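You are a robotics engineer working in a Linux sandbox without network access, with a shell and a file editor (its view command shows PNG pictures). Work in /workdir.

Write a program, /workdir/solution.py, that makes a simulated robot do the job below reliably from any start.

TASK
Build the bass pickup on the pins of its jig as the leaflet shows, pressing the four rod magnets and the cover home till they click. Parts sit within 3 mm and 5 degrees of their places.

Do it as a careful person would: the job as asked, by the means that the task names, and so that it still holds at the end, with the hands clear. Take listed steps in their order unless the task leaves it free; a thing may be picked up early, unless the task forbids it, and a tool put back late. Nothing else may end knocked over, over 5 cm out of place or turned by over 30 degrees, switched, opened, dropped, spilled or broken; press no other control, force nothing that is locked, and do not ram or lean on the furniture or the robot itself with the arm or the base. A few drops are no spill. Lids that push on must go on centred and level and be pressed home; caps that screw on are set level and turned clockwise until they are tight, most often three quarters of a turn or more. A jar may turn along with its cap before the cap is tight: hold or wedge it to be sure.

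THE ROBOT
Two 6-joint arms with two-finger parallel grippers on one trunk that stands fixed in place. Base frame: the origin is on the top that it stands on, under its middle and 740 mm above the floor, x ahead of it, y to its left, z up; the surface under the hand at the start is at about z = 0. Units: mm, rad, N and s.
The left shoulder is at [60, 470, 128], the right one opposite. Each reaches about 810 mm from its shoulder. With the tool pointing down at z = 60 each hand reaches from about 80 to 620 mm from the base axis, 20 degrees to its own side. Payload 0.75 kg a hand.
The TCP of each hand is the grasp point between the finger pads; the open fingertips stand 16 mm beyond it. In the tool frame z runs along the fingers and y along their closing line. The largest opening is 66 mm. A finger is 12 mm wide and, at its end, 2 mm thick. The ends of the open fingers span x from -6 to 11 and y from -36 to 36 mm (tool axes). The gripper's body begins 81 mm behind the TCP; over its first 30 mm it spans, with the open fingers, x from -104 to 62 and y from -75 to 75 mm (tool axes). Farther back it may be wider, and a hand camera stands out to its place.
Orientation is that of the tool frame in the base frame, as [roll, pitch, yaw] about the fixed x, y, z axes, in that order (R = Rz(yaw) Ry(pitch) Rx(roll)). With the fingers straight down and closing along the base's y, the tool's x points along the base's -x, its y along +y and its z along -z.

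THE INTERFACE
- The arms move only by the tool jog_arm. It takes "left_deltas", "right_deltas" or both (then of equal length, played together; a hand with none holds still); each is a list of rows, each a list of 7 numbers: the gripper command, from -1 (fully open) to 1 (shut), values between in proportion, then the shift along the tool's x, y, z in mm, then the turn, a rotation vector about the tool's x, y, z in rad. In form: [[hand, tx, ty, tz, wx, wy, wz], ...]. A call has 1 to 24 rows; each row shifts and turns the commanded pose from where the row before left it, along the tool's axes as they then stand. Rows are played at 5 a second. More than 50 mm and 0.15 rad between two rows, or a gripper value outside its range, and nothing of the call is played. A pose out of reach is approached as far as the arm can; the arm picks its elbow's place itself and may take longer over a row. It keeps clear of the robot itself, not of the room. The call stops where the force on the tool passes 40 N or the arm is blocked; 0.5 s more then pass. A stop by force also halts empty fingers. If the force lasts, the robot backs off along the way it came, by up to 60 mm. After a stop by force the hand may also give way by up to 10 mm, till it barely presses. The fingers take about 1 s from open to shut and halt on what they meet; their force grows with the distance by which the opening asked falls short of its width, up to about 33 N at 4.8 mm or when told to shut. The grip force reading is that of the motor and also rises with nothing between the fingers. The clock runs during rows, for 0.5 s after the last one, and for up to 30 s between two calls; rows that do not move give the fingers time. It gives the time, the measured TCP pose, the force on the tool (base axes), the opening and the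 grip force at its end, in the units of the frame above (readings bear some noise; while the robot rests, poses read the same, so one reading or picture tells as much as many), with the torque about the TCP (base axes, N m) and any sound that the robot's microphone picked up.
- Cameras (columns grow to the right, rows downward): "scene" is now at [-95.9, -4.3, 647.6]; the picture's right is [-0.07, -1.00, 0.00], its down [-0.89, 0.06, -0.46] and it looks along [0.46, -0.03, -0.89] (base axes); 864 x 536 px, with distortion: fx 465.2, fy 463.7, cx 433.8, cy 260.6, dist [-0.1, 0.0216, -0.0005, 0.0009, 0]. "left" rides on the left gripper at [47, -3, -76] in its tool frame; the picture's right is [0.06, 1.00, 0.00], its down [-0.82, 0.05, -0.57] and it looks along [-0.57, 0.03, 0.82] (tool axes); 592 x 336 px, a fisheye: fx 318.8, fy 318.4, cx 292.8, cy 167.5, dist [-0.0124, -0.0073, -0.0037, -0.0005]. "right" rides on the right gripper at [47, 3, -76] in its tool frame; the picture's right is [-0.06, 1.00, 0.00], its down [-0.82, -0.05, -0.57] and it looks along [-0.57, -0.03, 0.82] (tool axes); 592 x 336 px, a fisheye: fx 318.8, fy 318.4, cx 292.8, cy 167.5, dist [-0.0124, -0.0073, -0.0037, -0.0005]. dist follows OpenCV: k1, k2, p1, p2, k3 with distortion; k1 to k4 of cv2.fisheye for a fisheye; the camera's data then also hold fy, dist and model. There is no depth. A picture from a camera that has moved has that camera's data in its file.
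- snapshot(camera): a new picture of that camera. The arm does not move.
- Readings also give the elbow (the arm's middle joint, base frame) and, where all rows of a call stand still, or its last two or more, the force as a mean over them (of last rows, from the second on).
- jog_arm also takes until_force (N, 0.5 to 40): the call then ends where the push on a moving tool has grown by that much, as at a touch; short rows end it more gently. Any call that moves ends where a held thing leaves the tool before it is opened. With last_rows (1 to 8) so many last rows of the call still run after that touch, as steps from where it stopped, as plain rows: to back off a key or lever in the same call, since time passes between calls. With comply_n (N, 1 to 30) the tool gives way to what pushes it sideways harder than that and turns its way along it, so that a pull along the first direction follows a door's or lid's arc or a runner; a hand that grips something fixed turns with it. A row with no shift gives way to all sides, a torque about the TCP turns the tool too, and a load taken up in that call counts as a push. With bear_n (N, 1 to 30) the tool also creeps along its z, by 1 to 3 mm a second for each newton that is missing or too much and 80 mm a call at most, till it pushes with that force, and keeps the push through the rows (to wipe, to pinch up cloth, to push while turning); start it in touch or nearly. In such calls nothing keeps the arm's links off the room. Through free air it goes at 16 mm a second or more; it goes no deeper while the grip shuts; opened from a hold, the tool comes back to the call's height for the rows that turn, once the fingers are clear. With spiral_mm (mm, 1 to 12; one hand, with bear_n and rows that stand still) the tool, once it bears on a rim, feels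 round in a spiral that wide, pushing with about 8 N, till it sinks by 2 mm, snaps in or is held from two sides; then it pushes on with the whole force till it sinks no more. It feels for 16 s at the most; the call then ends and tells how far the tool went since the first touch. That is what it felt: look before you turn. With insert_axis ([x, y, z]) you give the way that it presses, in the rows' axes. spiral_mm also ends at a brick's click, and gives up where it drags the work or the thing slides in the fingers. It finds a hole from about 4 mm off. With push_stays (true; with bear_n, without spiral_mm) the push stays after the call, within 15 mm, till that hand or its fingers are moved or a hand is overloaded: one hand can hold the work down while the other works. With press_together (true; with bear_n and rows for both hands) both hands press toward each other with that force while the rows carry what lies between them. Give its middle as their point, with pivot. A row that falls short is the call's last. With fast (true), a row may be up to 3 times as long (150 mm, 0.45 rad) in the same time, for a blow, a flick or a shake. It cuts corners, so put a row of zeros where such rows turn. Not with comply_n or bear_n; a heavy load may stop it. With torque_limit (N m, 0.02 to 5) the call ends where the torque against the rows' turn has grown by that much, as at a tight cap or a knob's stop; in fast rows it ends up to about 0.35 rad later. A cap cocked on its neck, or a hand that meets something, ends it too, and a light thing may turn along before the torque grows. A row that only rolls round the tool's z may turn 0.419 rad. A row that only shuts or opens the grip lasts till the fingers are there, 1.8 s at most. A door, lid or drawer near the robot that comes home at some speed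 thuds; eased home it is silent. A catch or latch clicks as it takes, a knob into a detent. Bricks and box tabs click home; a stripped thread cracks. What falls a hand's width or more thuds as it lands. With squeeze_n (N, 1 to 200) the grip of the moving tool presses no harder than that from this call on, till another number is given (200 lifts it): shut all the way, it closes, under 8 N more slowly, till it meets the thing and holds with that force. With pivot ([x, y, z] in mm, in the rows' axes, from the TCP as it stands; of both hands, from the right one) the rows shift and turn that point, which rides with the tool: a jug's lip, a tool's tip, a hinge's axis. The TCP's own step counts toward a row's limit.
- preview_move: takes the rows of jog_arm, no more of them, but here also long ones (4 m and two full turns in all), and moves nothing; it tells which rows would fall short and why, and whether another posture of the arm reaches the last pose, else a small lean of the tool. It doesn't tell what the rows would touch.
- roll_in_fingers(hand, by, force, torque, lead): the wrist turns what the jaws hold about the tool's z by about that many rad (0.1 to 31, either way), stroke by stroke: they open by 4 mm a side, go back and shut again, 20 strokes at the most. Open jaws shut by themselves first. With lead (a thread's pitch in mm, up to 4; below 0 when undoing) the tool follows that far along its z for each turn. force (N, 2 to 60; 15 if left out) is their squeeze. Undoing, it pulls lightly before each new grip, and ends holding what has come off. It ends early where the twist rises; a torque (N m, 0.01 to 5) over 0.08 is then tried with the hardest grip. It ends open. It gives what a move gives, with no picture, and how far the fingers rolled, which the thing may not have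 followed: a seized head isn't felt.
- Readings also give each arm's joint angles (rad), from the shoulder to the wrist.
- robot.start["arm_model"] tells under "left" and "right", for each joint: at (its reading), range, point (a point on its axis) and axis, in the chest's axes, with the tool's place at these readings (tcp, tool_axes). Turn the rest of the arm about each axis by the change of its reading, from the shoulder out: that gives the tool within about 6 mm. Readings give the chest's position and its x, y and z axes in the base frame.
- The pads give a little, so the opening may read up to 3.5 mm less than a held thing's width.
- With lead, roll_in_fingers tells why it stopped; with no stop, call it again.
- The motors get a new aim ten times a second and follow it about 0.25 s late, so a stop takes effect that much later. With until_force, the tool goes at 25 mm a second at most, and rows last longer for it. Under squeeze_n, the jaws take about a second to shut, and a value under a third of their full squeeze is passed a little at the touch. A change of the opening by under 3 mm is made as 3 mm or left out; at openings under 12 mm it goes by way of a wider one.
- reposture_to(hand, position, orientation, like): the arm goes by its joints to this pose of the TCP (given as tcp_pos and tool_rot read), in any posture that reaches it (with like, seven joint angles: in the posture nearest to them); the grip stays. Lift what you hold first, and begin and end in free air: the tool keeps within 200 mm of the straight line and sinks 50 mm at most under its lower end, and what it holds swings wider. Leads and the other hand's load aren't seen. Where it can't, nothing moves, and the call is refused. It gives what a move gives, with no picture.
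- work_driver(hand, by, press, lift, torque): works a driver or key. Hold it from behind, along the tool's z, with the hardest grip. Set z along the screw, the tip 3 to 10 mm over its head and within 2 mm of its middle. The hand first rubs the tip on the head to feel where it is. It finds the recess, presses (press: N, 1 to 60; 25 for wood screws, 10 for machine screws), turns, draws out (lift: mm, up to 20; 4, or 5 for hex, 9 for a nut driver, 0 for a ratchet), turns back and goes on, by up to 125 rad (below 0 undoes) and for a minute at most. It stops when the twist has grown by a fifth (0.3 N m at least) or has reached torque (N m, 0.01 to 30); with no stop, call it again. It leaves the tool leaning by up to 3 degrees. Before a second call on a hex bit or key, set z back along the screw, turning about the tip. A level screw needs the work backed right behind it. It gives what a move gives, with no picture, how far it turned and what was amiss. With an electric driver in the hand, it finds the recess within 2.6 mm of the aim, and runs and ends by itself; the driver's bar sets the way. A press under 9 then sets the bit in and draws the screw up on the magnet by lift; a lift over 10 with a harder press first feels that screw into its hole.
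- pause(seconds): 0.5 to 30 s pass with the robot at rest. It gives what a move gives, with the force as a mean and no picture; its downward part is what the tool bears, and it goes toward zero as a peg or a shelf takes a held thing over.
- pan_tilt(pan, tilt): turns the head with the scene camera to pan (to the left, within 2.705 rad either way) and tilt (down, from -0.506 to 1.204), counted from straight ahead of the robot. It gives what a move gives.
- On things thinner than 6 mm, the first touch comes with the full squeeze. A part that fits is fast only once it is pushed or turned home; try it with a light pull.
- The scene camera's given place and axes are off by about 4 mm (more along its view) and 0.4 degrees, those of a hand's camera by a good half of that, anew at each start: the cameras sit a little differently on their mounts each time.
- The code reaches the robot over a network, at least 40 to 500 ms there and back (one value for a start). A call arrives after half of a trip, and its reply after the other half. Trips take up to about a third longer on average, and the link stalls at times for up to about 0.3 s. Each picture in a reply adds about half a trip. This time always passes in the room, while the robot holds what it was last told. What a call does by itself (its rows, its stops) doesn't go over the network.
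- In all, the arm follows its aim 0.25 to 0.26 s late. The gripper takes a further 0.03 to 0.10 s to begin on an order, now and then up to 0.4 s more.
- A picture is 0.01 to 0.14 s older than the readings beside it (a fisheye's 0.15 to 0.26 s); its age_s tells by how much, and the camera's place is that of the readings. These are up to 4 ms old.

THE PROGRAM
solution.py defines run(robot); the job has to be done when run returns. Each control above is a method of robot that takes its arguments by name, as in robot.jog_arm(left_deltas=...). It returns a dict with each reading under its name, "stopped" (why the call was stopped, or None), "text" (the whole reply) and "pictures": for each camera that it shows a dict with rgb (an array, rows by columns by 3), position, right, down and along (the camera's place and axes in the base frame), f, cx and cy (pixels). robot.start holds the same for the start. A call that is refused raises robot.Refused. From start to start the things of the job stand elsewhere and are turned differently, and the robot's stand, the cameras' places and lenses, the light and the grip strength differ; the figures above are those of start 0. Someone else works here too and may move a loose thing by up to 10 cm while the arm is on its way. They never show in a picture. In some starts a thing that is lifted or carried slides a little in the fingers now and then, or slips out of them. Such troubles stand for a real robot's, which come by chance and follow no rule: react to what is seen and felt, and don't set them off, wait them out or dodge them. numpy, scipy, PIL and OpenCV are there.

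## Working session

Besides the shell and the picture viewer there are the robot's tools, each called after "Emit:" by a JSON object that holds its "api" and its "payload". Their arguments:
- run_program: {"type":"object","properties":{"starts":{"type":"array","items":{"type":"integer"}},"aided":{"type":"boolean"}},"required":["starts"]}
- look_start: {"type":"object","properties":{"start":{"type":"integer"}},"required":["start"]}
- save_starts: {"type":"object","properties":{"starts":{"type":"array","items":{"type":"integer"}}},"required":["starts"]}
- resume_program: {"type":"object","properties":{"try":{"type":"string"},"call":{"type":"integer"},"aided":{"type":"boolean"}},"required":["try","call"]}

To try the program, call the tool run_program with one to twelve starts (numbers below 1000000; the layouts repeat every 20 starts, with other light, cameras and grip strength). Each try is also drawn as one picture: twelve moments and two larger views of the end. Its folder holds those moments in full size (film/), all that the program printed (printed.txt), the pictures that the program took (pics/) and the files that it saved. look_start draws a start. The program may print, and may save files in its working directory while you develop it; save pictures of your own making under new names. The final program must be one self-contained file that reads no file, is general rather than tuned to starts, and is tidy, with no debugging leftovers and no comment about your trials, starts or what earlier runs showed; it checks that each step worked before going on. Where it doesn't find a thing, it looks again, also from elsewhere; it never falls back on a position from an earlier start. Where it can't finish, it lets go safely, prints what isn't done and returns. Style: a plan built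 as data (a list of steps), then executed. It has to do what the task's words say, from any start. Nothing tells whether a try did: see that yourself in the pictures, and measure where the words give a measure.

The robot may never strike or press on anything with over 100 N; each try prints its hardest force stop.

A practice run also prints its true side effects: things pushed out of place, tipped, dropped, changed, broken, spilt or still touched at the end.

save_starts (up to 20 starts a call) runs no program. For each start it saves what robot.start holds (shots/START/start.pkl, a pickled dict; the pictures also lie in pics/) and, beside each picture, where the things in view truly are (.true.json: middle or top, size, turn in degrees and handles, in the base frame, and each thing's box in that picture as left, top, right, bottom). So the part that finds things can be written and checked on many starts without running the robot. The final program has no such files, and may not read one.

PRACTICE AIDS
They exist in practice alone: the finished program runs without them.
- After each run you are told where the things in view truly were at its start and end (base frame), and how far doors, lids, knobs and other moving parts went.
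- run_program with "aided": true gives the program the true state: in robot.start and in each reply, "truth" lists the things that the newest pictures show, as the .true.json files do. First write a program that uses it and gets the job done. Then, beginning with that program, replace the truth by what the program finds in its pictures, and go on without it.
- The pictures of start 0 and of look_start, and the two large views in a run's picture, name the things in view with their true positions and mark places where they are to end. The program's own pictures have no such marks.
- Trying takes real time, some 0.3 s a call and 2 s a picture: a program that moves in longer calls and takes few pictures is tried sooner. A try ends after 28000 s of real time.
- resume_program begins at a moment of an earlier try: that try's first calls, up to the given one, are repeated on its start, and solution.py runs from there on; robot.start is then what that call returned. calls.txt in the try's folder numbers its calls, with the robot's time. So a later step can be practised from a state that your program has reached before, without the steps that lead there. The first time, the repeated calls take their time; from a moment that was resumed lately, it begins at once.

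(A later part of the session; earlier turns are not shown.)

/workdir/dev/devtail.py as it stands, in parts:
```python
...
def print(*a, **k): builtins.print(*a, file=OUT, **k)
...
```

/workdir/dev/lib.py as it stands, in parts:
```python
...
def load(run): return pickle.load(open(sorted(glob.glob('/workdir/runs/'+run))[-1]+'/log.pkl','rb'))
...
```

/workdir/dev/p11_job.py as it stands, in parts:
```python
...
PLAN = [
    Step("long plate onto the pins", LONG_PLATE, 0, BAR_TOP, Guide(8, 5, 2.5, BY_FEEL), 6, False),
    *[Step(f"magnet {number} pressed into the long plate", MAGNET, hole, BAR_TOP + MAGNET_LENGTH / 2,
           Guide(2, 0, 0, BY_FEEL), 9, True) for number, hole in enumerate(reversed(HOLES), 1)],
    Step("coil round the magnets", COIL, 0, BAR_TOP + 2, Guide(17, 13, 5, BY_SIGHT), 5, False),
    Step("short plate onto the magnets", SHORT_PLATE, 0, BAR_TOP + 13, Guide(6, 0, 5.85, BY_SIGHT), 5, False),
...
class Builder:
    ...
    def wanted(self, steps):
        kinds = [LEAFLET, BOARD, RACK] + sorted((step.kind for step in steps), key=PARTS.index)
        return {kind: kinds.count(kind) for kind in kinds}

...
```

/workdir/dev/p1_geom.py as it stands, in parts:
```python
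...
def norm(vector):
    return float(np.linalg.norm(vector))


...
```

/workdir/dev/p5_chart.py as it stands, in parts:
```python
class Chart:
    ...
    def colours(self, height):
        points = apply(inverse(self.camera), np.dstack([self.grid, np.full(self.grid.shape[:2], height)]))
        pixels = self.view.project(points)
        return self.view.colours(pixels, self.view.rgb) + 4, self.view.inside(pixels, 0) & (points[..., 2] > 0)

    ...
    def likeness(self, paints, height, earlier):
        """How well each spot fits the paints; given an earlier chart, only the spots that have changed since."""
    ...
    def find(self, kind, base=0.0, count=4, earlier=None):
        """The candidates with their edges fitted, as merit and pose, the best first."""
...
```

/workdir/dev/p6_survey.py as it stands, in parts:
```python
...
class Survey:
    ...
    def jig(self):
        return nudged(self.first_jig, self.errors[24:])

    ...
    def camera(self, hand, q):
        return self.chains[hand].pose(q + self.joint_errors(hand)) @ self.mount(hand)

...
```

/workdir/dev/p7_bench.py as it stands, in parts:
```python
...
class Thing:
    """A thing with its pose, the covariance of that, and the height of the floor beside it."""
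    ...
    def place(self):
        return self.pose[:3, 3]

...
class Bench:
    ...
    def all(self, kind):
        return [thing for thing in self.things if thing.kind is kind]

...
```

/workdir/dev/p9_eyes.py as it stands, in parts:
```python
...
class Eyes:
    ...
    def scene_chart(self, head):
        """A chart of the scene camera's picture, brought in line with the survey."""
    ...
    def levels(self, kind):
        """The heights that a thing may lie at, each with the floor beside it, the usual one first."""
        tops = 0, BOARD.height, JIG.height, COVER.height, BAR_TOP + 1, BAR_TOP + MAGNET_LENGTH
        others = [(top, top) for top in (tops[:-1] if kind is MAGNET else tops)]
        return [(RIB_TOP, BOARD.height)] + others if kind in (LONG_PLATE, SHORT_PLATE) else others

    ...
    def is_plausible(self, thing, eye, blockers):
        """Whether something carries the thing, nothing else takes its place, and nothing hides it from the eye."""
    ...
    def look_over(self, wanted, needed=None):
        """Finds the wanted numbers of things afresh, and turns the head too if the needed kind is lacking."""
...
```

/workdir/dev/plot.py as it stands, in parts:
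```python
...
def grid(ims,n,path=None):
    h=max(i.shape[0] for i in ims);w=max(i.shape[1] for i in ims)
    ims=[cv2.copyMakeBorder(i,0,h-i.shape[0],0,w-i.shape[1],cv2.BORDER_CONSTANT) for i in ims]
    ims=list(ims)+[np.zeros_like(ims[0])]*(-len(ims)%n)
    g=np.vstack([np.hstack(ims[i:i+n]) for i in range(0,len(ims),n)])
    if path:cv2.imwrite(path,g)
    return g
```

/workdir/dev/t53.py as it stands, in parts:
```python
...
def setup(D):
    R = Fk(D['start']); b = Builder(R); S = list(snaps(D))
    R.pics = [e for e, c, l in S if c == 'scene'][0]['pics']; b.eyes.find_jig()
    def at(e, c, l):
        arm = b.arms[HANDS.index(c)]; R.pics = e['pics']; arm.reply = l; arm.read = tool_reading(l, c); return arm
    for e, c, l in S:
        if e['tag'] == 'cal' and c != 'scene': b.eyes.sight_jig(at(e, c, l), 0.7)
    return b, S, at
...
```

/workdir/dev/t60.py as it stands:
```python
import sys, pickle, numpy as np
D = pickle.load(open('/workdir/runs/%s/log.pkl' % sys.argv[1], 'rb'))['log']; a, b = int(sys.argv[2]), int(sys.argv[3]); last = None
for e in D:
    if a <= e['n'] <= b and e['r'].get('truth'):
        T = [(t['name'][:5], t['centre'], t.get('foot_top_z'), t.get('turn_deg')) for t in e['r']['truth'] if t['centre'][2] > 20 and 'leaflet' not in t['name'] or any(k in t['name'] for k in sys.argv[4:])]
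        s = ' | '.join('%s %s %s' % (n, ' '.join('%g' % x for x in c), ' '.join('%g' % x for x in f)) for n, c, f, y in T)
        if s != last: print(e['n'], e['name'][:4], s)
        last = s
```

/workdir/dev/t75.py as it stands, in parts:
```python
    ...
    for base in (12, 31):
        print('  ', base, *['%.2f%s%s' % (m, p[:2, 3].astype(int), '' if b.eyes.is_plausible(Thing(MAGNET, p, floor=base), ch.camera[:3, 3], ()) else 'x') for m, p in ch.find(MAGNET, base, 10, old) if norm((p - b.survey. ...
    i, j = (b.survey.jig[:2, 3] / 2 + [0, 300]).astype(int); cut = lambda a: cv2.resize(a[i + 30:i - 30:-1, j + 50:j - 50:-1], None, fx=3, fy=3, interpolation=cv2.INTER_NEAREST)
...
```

View /workdir/v/a.png

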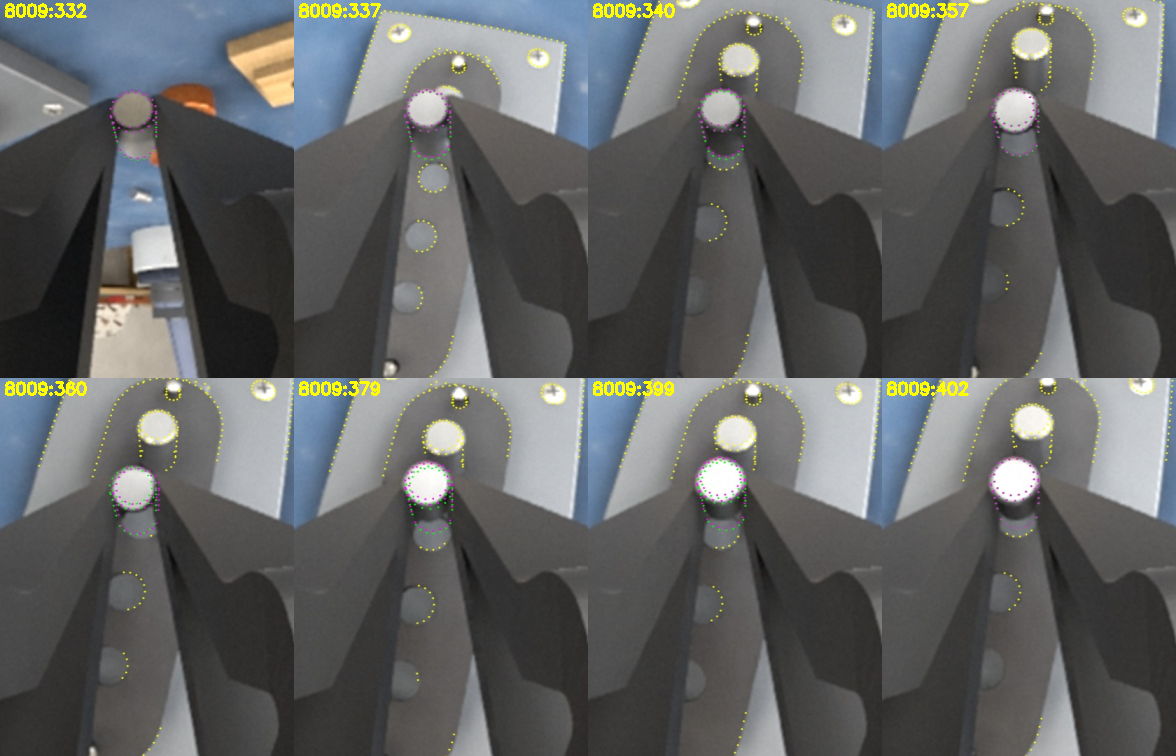

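```bash
cd /workdir/runs; awk '/^LANDED #149/{f=1} f' 042_start7004/out.txt | sed 's/  */ /g' | cut -c1-130 | grep -v '^ t \(True\|False\) [123] [^F]*$' | head -42; cd ../dev; python3 t60.py 042_start7004 150 215 | cut -c1-140 | head -40
```

```text
LANDED #149 rod m [323.0, 52.0, 42.0] t0 y-95.0 jig [314. 31. -0.]
#152 SEAT magnet left h232 l-40 r0.0 a-6 g14 e0 cost 0.9 at [158. -48. 5.]
 s #154 magnet m0.65 [-1.3 0.1 -0.1 4.4]
 s #154 magnet m0.33 [ 4.9 9.5 -0.9 0. ]
 s #156 magnet m0.69 [-0. -0.1 0.1 0.2]
 t True 6 [-1.7 -0.7 -2.3 0.6 -0.2 -0.3] F[0.6 4. 5.1]
 s #163 magnet m0.58 [-0. 0. 0.4 0.2]
 g 7.9 [ 2.1 0. 17.9]
 a #171 [-0.3 -0.7 33.5 -0.1 -0.5 0. ] m0.66 slid [ 0.4 -0.1 0.2 -0.4] jig m0.76 [-0.5 0.6 0.2]
 a #174 [-1.5 -2.5 21. -0.5 1.7 0.4] m0.62 slid [-0.2 0. -0.1 0.3] jig m0.77 [-0.6 0.3 0.1]
 t True 0 [-1.9 -3. 21. -0.5 1.7 0.4] F[-4.3 4.6 17.3]
 a #175 [-1.4 -2.6 21. -0.5 1.9 0.5] m0.66 slid [-0.1 0. -0. 0.1] jig m0.77 [-0.7 0.3 -0. ]
 a #178 [-2.4 -4.2 21.3 -1.5 1. 0. ] m0.63 slid [-0. -0. -0. 0.1] jig m0.76 [-0.3 0.1 0. ]
 t True 0 [-2.7 -4.6 21.3 -1.5 1. 0. ] F[ 1. -0.4 13.5]
 a #179 [-2.2 -4.2 21.3 -1.5 1.1 0.1] m0.62 slid [-0. -0. 0. 0.] jig m0.76 [-0.4 0.1 0. ]
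 a #182 [-0.7 -1.2 20.2 -1.1 0.7 -0.3] m0.67 slid [ 0. -0. 0. 0.] jig m0.78 [-0.6 0.1 -0. ]
 t True 0 [-1.1 -1.6 20.2 -1.1 0.7 -0.3] F[ 1.3 2.2 16.6]
 a #183 [-0.8 -1.3 20.3 -1.1 0.7 -0.3] m0.67 slid [ 0. -0. 0. 0.] jig m0.77 [-0.8 0.2 -0.2]
 a #186 [-2.1 -3.8 20.6 -1. 1. 0.2] m0.62 slid [ 0. -0. 0. 0.] jig m0.78 [-0.3 0. -0.2]
 t True 0 [-2.5 -4.3 20.6 -1. 1. 0.2] F[-3.6 3.8 20.8]
magnet 1 pressed into the long plate: the magnet does not go into its seat
 t True 3 [ 2.4 0.3 0.5 0.2 -0.8 0.2] F[ 6.8 -2.6 10.9]
#220 SEAT magnet left h188 l-40 r0.0 a-6 g14 e0 cost 0.8 at [202. 180. 5.]
 s #223 magnet m0.69 [-1.9 -0.6 -0.3 -7.4]
 s #223 magnet m0.28 [ 2.4 -1.1 -0.1 -0. ]
 s #225 magnet m0.75 [ 0. 0.1 0.1 -0.1]
 t True 8 [-0.7 0.4 -1.3 0.2 0.4 0.1] F[-4.8 6.4 5.2]
 s #234 magnet m0.66 [-0.2 -0.2 -0.1 -0. ]
 g 7.9 [ 1.2 -0. 17.6]
 a #243 [-0.1 -0.3 32.2 0.3 -0.1 0.1] m0.55 slid [-0. -0. -0. 0.] jig m0.78 [-0.6 0.2 -0.1]
 a #246 [-2.8 -2.5 21.8 -0.6 1.4 0.6] m0.54 slid [-0. -0. -0. -0.] jig m0.78 [-0.6 0.2 -0.2]
 t True 0 [-3.2 -3. 21.8 -0.6 1.4 0.6] F[ 0.9 -0.6 14.9]
 a #247 [-2.8 -2.5 21.8 -0.6 1.5 0.6] m0.54 slid [0. 0. 0. 0.] jig m0.77 [-0.5 0.2 -0.1]
 a #250 [-2.2 -2.8 21. -1.2 0.6 -0.2] m0.55 slid [ 0.1 0. 0. -0.2] jig m0.77 [-0.4 0.1 -0.2]
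 t True 0 [-2.6 -3.2 21. -1.2 0.6 -0.2] F[-0.6 3. 18.7]
 a #251 [-2.1 -2.9 21. -1.2 0.6 -0.2] m0.54 slid [ 0. 0. 0. -0.1] jig m0.77 [-0.5 0.1 -0.2]
 a #254 [-1.5 -2. 19.5 -0.9 0.6 0.2] m0.67 slid [ 0.1 0. 0. -0. ] jig m0.78 [-0.5 0. -0.4]
 t True 0 [-1.9 -2.5 19.5 -0.9 0.6 0.2] F[ 0.1 2.3 21.9]
 a #255 [-1.3 -2.2 19.3 -0.9 0.6 0.2] m0.61 slid [-0. 0. 0. 0.] jig m0.77 [-0.7 -0.1 -0.2]
 a #258 [-0.3 -2. 18.5 -1. 0.4 -0.3] m0.59 slid [-0. 0. -0. 0.] jig m0.79 [-0.7 -0.1 -0.2]
 t True 0 [-0.7 -2.4 18.5 -1. 0.4 -0.3] F[-2.3 4.5 20. ]
magnet 1 pressed into the long plate: the magnet does not go into its seat
150 prev long  320 30 31 30 32 | rod m 323 52 42 32 51
165 jog_ long  320 30 31 30 32 | rod m 323 52 42 32 51 | rod m 165 -47 54 48 60
168 jog_ long  320 30 31 30 32 | rod m 323 52 42 32 51 | rod m 304 41 66 55 76
169 jog_ long  320 30 31 30 32 | rod m 323 52 42 32 51 | rod m 322 57 66 56 76
170 jog_ long  320 30 31 30 32 | rod m 323 52 42 32 51 | rod m 321 58 74 65 84
172 jog_ long  320 30 31 30 32 | rod m 323 52 42 32 52 | rod m 321 58 61 51 71
173 jog_ long  320 30 31 30 33 | rod m 324 51 42 32 53 | rod m 323 56 61 52 71
176 jog_ long  320 30 31 30 33 | rod m 323 52 42 32 52 | rod m 322 56 61 52 71
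177 jog_ long  320 30 31 30 33 | rod m 325 51 42 32 53 | rod m 324 55 62 52 71
180 jog_ long  320 30 31 30 32 | rod m 323 52 42 32 52 | rod m 322 57 61 51 70
181 jog_ long  320 30 31 30 32 | rod m 323 52 42 32 51 | rod m 322 57 61 51 70
183 snap long  320 30 31 30 33 | rod m 323 52 42 32 51 | rod m 322 57 61 51 70
184 jog_ long  320 30 31 30 33 | rod m 323 52 42 32 51 | rod m 322 56 61 51 70
185 jog_ long  320 29 31 30 33 | rod m 324 51 42 32 52 | rod m 324 55 61 52 71
187 jog_ long  321 29 31 30 33 | rod m 324 51 42 32 52 | rod m 325 54 61 52 71
188 jog_ long  320 30 31 30 33 | rod m 324 52 42 32 52 | rod m 324 55 61 51 71
190 jog_ long  320 30 31 30 32 | rod m 323 53 42 32 52 | rod m 323 57 61 52 71
191 jog_ long  320 30 31 30 32 | rod m 323 52 42 32 51 | rod m 324 56 62 52 72
192 jog_ long  320 30 31 30 32 | rod m 323 52 42 32 51 | rod m 324 55 63 53 73
193 jog_ long  320 30 31 30 32 | rod m 323 52 42 32 51 | rod m 324 56 65 55 75
194 jog_ long  320 30 31 30 32 | rod m 323 52 42 32 51 | rod m 324 56 67 57 77
195 jog_ long  320 30 31 30 32 | rod m 323 52 42 32 51 | rod m 324 56 69 59 79
196 jog_ long  320 30 31 30 32 | rod m 323 52 42 32 51 | rod m 323 55 70 60 80
197 jog_ long  320 30 31 30 32 | rod m 323 52 42 32 51 | rod m 323 54 71 61 81
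198 jog_ long  320 30 31 30 32 | rod m 323 52 42 32 51 | rod m 324 55 71 61 81
199 jog_ long  320 30 31 30 32 | rod m 323 52 42 32 51 | rod m 324 55 73 63 83
200 jog_ long  320 30 31 30 32 | rod m 323 52 42 32 51 | rod m 323 56 74 64 84
201 jog_ long  320 30 31 30 32 | rod m 323 52 42 32 51 | rod m 324 56 105 95 114
202 prev long  320 30 31 30 32 | rod m 323 52 42 32 51 | rod m 324 56 105 95 115
203 jog_ long  320 30 31 30 32 | rod m 323 52 42 32 51 | rod m 233 134 62 54 69
204 jog_ long  320 30 31 30 32 | rod m 323 52 42 32 51 | rod m 210 177 52 46 59
205 jog_ long  320 30 31 30 32 | rod m 323 52 42 32 51 | rod m 206 180 46 40 52
206 jog_ long  320 30 31 30 32 | rod m 323 52 42 32 51
```

```bash
cd /workdir/dev; cat > t76.py <<'EOF'
from t53 import *
from plot import grid
ims = []
for a in sys.argv[1:]:
    run, n, k = a.split(':'); n, k = int(n), int(k)
    D = load(run); b, S, at = setup(D); b.eyes.HEAD_TURNS = b.eyes.HEAD_TURNS[:1]
    sc = [e for e, c, l in S if c == 'scene']; p0 = sc[0]['pics']['scene']['along']
    sc = [e for e in sc if norm(np.array(e['pics']['scene']['along']) - p0) < 0.02]
    e = next(e for e in sc if e['n'] >= n); ref = [x for x in sc if x['n'] < e['n']][-1]
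    steps = PLAN[k:]; b.bench.built = [Thing(s.kind, s.seat) for s in PLAN[:k]]; kind = steps[0].kind
    b.eyes.robot.pics = ref['pics']; b.eyes.look_over(b.wanted(steps)); old = b.eyes.tidy_chart
    b.eyes.robot.pics = e['pics']; b.eyes.look_over(b.wanted(steps)); ch = b.eyes.scene_chart(b.eyes.head)
    print(a, 'ref', ref['n'], 'true', [t['centre'] for t in e['r']['truth'] if kind.name[:5] in t['name'] and t['centre'][2] != 40], 'found', [(t.place.round().tolist(), t.floor) for t in b.bench.all(kind)])
    b.bench.things = [t for t in b.bench.things if t.kind is not kind]
    for rank, (base, floor) in enumerate(b.eyes.levels(kind)):
        print('  ', base, *['%.2f%s%s' % (m, p[:2, 3].astype(int), '' if b.eyes.is_plausible(Thing(kind, p, floor=floor), ch.camera[:3, 3], ()) else 'x') for m, p in ch.find(kind, base, 10, old if rank else None) if m > 0.25][:7])
    i, j = (b.survey.jig[:2, 3] / 2 + [0, 300]).astype(int); cut = lambda a: cv2.resize(a[i + 35:i - 35:-1, j + 50:j - 50:-1], None, fx=3, fy=3, interpolation=cv2.INTER_NEAREST)
    ims += [cut(ch.colours(37)[0][..., ::-1].clip(0, 255).astype(np.uint8))] + [cut(np.dstack([np.uint8(255 * ch.likeness(kind.paints, 37, old))] * 3))]
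grid(ims, 4, '/workdir/v/a.png')
EOF
python3 t76.py 042_start7004:149:1 042_start7000:170:1 042_start7003:202:1 042_start7002:138:1 042_start7005:163:1 042_start8006:91:0
```

```text
042_start7004:149:1 ref 98 true [[323.0, 52.0, 42.0], [164.0, -46.0, 5.0], [451.0, 99.0, 5.0], [440.0, -72.0, 5.0], [250.0, -190.0, 7.0]] found [([448.0, 100.0, 5.0], 0), ([158.0, -48.0, 5.0], 0), ([438.0, -70.0, 5.0], 0)]
   0 0.73[446 100] 0.71[158 -48] 0.67[438 -70] 0.59[354  22]x 0.59[354   6]x 0.59[18 44]x 0.58[ 20 -46]x
   8 0.37[  98 -562]x 0.35[344  54]x 0.33[ 92 564]x 0.29[ 90 576]x
   11.9 0.35[338  54]x 0.34[ 90 568]x 0.34[  96 -560]x 0.26[ 114 -544]x
   15 0.38[  94 -556]x 0.36[336  54]x 0.31[ 90 556]x 0.28[ 88 570]x
   31.0 0.34[ 84 552] 0.34[  90 -544]x 0.33[320  56]
042_start7000:170:1 ref 102 true [[297.0, 49.0, 5.0], [460.0, -171.0, 5.0], [459.0, -259.0, 5.0], [342.0, -46.0, 22.0], [430.0, -279.0, 7.0]] found [([458.0, -174.0, 5.0], 0), ([292.0, 46.0, 5.0], 0), ([458.0, -264.0, 5.0], 0), ([348.0, -50.0, 17.0], 11.9)]
   0 0.75[ 458 -174] 0.75[292  46] 0.71[ 458 -264] 0.57[ 18 -50]x 0.56[ 406 -108]x 0.55[44 14]x 0.54[ 44 -24]x
   8 0.48[348 -50]x 0.37[328 -48]x
   11.9 0.49[348 -50] 0.38[326 -48]
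   15 0.49[346 -50] 0.39[324 -48]
   31.0 0.46[336 -48]x 0.38[314 -46]x
042_start7003:202:1 ref 89 true [[183.0, 49.0, 5.0], [327.0, -178.0, 5.0], [266.0, -40.0, 37.0], [47.0, -221.0, 5.0], [200.0, -290.0, 7.0]] found [([182.0, 48.0, 5.0], 0), ([44.0, -220.0, 5.0], 0), ([326.0, -178.0, 5.0], 0), ([266.0, -40.0, 36.0], 31.0)]
   0 0.83[182  48] 0.78[  44 -220] 0.78[ 326 -178] 0.63[284 -42]x 0.56[ 26 -44]x 0.54[22 46]x 0.52[ 50 -16]x
   8 0.70[280 -42]x
   11.9 0.67[278 -42]x
   15 0.70[276 -40]x
   31.0 0.70[266 -40]
042_start7002:138:1 ref 98 true [[351.0, 98.0, 22.0], [197.0, -41.0, 5.0], [209.0, 74.0, 5.0], [283.0, 64.0, 5.0], [300.0, -140.0, 7.0]] found [([286.0, 60.0, 5.0], 0), ([212.0, 72.0, 5.0], 0), ([200.0, -46.0, 5.0], 0), ([100.0, -600.0, 5.0], 0)]
   0 0.81[286  60] 0.76[212  72] 0.73[200 -46] 0.57[28 40]x 0.56[ 100 -600] 0.54[ 26 -50]x 0.53[414  52]x
   8 0.54[364  98]x 0.51[ 118 -548]x 0.34[  98 -562]x 0.25[ 90 582]x
   11.9 0.54[360  98] 0.49[ 116 -544]x 0.36[  96 -558]x
   15 0.53[358  98] 0.50[ 114 -542]x 0.32[  96 -556]x
   31.0 0.51[346  94]x 0.40[ 110 -600]x 0.33[ 110 -526]x 0.32[ 110 -552]x 0.31[  90 -544]x 0.30[  82 -600]x
042_start7005:163:1 ref 96 true [[120.0, 44.0, 5.0], [291.0, -31.0, 5.0], [454.0, -241.0, 5.0], [235.0, 83.0, 22.0], [150.0, -190.0, 7.0]] found [([122.0, 42.0, 5.0], 0), ([458.0, -244.0, 5.0], 0), ([294.0, -32.0, 5.0], 0), ([262.0, -138.0, 5.0], 0)]
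   0 0.79[122  42] 0.78[ 458 -244] 0.75[294 -34] 0.57[ 26 -48]x 0.56[28 42]x 0.53[418 302]x 0.52[ 52 -22]x
   8 0.33[246  84]x 0.28[240 -24]x
   11.9 0.32[244  82]x 0.28[238 -24]x
   15 0.31[236  84]x 0.26[236 -24]x
   31.0 0.30[228  82] 0.26[226 -22]x
042_start8006:91:0 ref 49 true [[243.0, -22.0, 22.0]] found []
   16.0 0.34[ 447 -113]x 0.32[240 -23] 0.32[442   0]x 0.27[199 -22]
   0 0.32[249 -24]x
   8 0.33[244 -23]x
   11.9 0.34[242 -23]
   15 0.34[240 -23]
   31.0 0.33[232 -21]
   49.0 0.32[222 -22]x 0.29[218 -22]x
```

View /workdir/v/a.png

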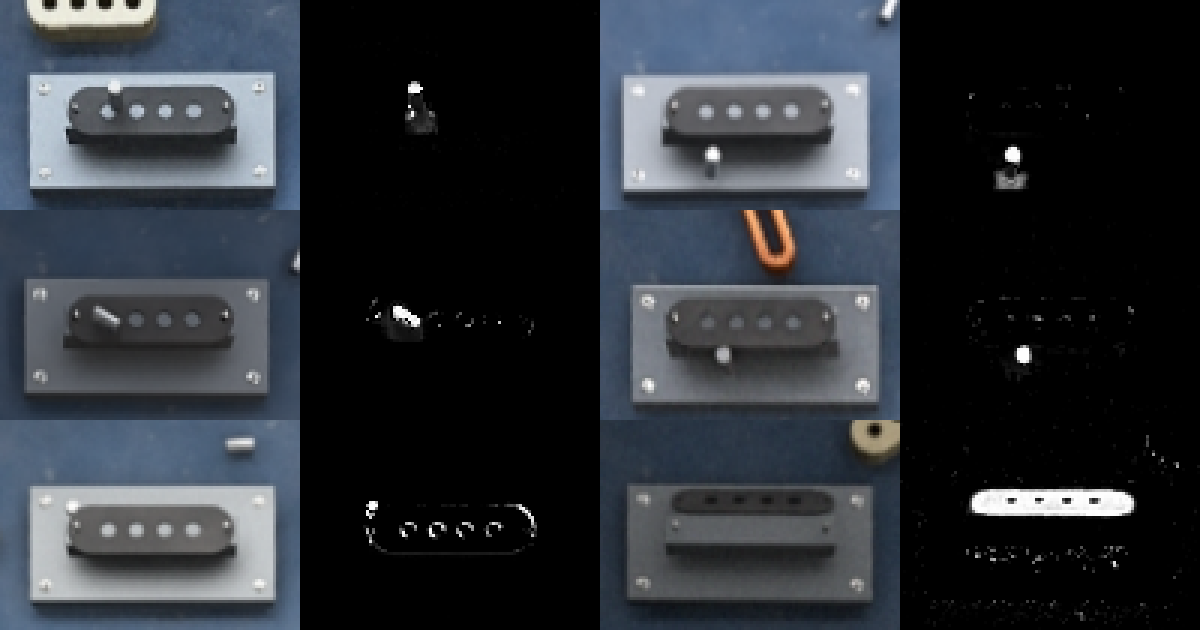

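```bash
cd /workdir/runs; awk '/^LANDED #361/{f=1} f' 042_start7002/out.txt | sed 's/  */ /g' | cut -c1-130 | grep -v '^ t \(True\|False\) [123] [^F]*$' | head -32; cd ../dev; python3 t60.py 042_start7002 362 440 | cut -c1-140 | awk 'NR%3==1' | head -24
```

```text
LANDED #361 rod m [351.0, 97.0, 22.0] t12 y-79.0 rod m [365.0, 74.0, 42.0] t0 y-87.0 jig [373. 77. 0.]
#364 SEAT magnet right h75 l-45 r0.0 a-6 g14 e0 cost 1.9 at [380. 78. 36.]
 s #366 magnet m0.47 [-10.1 0.7 0.2 6.7]
 s #366 magnet m0.72 [-10.3 -0.7 -0.1 0.2]
magnet 3 pressed into the long plate: the magnet stands on its end
#376 SEAT magnet left h227 l-40 r0.0 a-6 g14 e0 cost 1.1 at [370. 77. 40.]
 s #378 magnet m0.69 [4.5 8.6 1.1 0.1]
 s #378 magnet m0.35 [14.4 7.8 0.6 2.9]
 s #380 magnet m0.59 [ 0.2 0.4 -0.5 0.2]
 s #384 magnet m0.48 [ 0.1 0.2 0. -0. ]
 g 8.1 [ 0.7 0. 16.4]
 s #391 jig m0.31 [0. 0. 0. 0.]
 a #391 [ 1.2 0.9 35.7 0.3 -0.2 -0.4] m0.50 slid [-0. -0. -0. 0.1] jig m0.31 [0. 0. 0.]
 a #394 [-1.2 -0.7 9.3 -0.2 0.3 0. ] m0.52 slid [-0. -0. -0. 0.1] jig m0.43 [-0.3 -0.7 0.7]
 t False 5 [0.6 0.4 3. 0.1 0.3 0.1] F[ 1.4 -4.5 0.5]
 #400 {' first touch': [0.3, 1.0, -1.5]}
 s #408 jig m0.42 [0. 0. 0. 0.]
 a #408 [-1.5 1.7 5.2 0.5 0.9 -0.5] m0.50 slid [ 0.1 0.1 0. -0.1] jig m0.42 [-0.3 -0.7 0.7]
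 a #411 [ 1.1 1.2 9.1 0.3 -0.2 -0.1] m0.50 slid [ 0. 0. 0. -0.] jig m0.44 [-0.1 -0.9 0.9]
 t False 3 [-0.3 -1.2 1.9 0.3 0. 0.1] F[ 3.7 -8.8 -0.1]
 #415 {' first touch': [-0.8, -0.2, -0.6]}
 a #423 [ 0.5 -0.5 8.1 0.6 0.9 -1.3] m0.51 slid [ 0.1 -0. 0. -0.1] jig m0.45 [-0.4 -0.8 0.9]
 a #426 [ 0.1 0. 11.8 0.3 -0. 0.4] m0.52 slid [0.1 0. 0. 0.1] jig m0.46 [-0.5 -0.7 0.9]
 t False 6 [-0. 0.5 2.3 -0.1 0.3 0.4] F[ 1.1 -3.8 2.1]
 #433 {' first touch': [-3.8, 0.1, -0.5]}
 a #441 [ 1.8 -3.3 6.9 0.4 2.2 0.8] m0.51 slid [ 0.1 0. 0. -0.1] jig m0.47 [-0.5 -0.7 1. ]
 a #444 [ 1.2 -1.6 10.8 0.3 -0. -0.3] m0.53 slid [ 0. 0. 0. -0.] jig m0.45 [-0.4 -0.8 1. ]
 t False 8 [ 0.1 -0. 2.7 -0.4 0.4 -0.3] F[-4.7 10.3 0.9]
 #453 {' first touch': [0.6, 1.0, -0.3]}
magnet 3 pressed into the long plate: the magnet does not go into its seat
 t True 1 [ 9.2 1. -0.5 0.2 -0.6 -0.1] F[-3.3 3.1 6.8]
#488 SEAT magnet right h352 l-40 r0.0 a-6 g14 e0 cost 1.6 at [368. 24. 36.]
362 prev long  370 80 31 30 32 | rod m 351 97 22 12 33 | rod m 370 89 40 30 49 | rod m 370 108 40 30 49 | rod m 365 74 42 32 51
387 snap long  369 79 85 84 87 | rod m 353 97 22 12 31 | rod m 370 89 94 84 103 | rod m 369 108 94 84 103 | rod m 360 77 96 87 106
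390 jog_ long  369 59 65 63 68 | rod m 353 97 22 12 31 | rod m 370 69 74 64 83 | rod m 371 88 74 64 84 | rod m 359 58 76 66 85
395 jog_ long  370 60 34 32 37 | rod m 353 97 22 12 31 | rod m 370 70 43 33 53 | rod m 371 89 43 34 53 | rod m 360 58 45 35 55
398 jog_ long  369 61 34 31 37 | rod m 353 97 22 12 31 | rod m 369 70 43 33 52 | rod m 370 89 43 33 53 | rod m 359 59 44 35 54
401 jog_ long  371 59 31 30 33 | rod m 347 98 22 12 31 | rod m 371 69 40 30 49 | rod m 372 88 40 30 49 | rod m 361 58 42 32 52
404 jog_ long  371 58 35 34 37 | rod m 347 98 22 12 31 | rod m 371 67 44 34 53 | rod m 371 86 44 34 53 | rod m 360 56 46 36 56
407 jog_ long  372 60 36 35 38 | rod m 347 98 22 12 31 | rod m 372 69 45 35 54 | rod m 372 88 45 35 55 | rod m 361 58 47 38 57
412 jog_ long  370 61 37 36 39 | rod m 347 98 22 12 31 | rod m 370 70 46 36 55 | rod m 370 89 46 36 55 | rod m 359 59 48 38 58
415 jog_ long  369 59 31 30 33 | rod m 346 98 22 12 32 | rod m 369 69 40 30 49 | rod m 369 88 40 30 49 | rod m 358 58 42 32 51
419 jog_ long  369 59 38 37 40 | rod m 346 98 22 12 32 | rod m 369 68 47 37 56 | rod m 369 87 47 37 56 | rod m 358 57 49 39 58
422 jog_ long  369 60 40 38 42 | rod m 346 98 22 12 32 | rod m 369 69 48 39 58 | rod m 369 88 48 39 58 | rod m 358 59 50 41 60
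427 jog_ long  369 61 37 35 39 | rod m 346 98 22 12 32 | rod m 369 71 45 36 55 | rod m 368 90 46 36 55 | rod m 358 59 48 38 57
430 jog_ long  369 61 36 34 37 | rod m 346 98 22 12 32 | rod m 369 70 44 35 54 | rod m 368 89 44 35 54 | rod m 358 59 46 37 56
433 jog_ long  367 60 31 30 33 | rod m 346 98 22 12 32 | rod m 366 69 40 30 49 | rod m 366 88 40 30 49 | rod m 356 58 42 32 51
436 jog_ long  366 61 35 33 37 | rod m 347 98 22 12 31 | rod m 366 70 43 34 53 | rod m 365 89 43 34 53 | rod m 355 59 45 36 55
439 jog_ long  366 61 38 36 40 | rod m 347 98 22 12 31 | rod m 366 70 47 37 57 | rod m 365 89 47 37 57 | rod m 355 59 49 39 59
```

```bash
cd /workdir/runs; awk '/FORCED DROP r9 h11/{f=1} /^done: magnet 1/{f=0} f' 042_start7003/out.txt | sed 's/  */ /g' | cut -c1-130 | head -40;  awk '/FORCED DROP r6 h12/{f=1} f' 042_start8006/out.txt | sed 's/  */ /g' | cut -c1-130 | head -22
```

```text
magnet 1 pressed into the long plate: FORCED DROP r9 h11
 s #121 magnet m0.14 [0. 0. 0. 0.]
 s #121 magnet m0.15 [0. 0. 0. 0.]
 c False
 s #124 magnet m0.17 [0. 0. 0. 0.]
 s #124 magnet m0.17 [0. 0. 0. 0.]
 c False
 s #127 magnet m0.27 [ 0.4 -1.5 -0.1 0. ]
 s #127 magnet m0.26 [0. 0. 0. 0.]
 c [-1.5 -0.4 -0.1 0.1 -0.4 -0. ]
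 PRESS magnet 9
 t True 6 [-0.4 0.4 -2.6 0.2 0.1 0.1] F[2.6 3.9 8.3]
 p 9 F[-2.8 -6.1 -1.1]
 s #145 magnet m0.29 [-3.1 0.2 -0.4 -0. ]
 s #145 magnet m0.17 [0. 0. 0. 0.]
 c False
 s #148 magnet m0.24 [0. 0. 0. 0.]
 s #148 magnet m0.24 [0. 0. 0. 0.]
 c False
 s #151 magnet m0.17 [0. 0. 0. 0.]
 s #151 magnet m0.16 [0. 0. 0. 0.]
 c False
 s #154 magnet m0.16 [0. 0. 0. 0.]
 s #154 magnet m0.15 [0. 0. 0. 0.]
 c False
 s #157 magnet m0.41 [ 0.4 -1.9 -0.2 0. ]
 s #157 magnet m0.41 [ 0.4 -2.2 -0.3 0. ]
 c [-1.9 -0.4 -0.2 0.1 -0.5 0. ]
 PRESS magnet 11
 t True 6 [-0.2 0.8 -2.3 0.5 0.7 -0.5] F[3.3 8.1 5.4]
 p 11 F[-3.1 -5.1 0.8]
 s #175 magnet m0.31 [-3.2 0.1 -0.5 -0. ]
 s #175 magnet m0.15 [0. 0. 0. 0.]
 c False
 s #178 magnet m0.28 [ 0.1 -1.7 -0.1 0. ]
 s #178 magnet m0.25 [0. 0. 0. 0.]
 c [-1.7 -0.1 -0.1 0. -0.4 0. ]
 PRESS magnet 13
 t True 5 [ 0. 0.2 -2.3 0.5 0.6 -0.3] F[4. 8. 5.5]
 p 13 F[-2.1 -4.1 -0.5]
long plate onto the pins: FORCED DROP r6 h12
 s #76 long p m0.35 [0. 0. 0. 0.]
 s #76 long p m0.39 [0. 0. 0. 0.]
 c False
 s #79 long p m0.37 [0. 0. 0. 0.]
 s #79 long p m0.38 [0. 0. 0. 0.]
 c False
 s #82 long p m0.28 [0. 0. 0. 0.]
 s #82 long p m0.32 [0. 0. 0. 0.]
 c False
 s #86 long p m0.33 [0. 0. 0. 0.]
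 s #86 long p m0.37 [0. 0. 0. 0.]
 c False
LANDED #91 long [243.0, -22.0, 22.0] t36 y-90.0 jig [219. -21. -0.]
NO MOVE for [array([247., -27., 16.])]
DRAW #102 [247. -27. 16.] [39. 10. 0.]
 s #105 long p m0.40 [0. 0. 0. 0.]
long plate onto the pins: the long plate is not where it was
long plate onto the pins: no long plate is to be seen
long plate onto the pins: no long plate is to be seen
long plate onto the pins: no long plate is to be seen
long plate onto the pins: no long plate is to be seen
```

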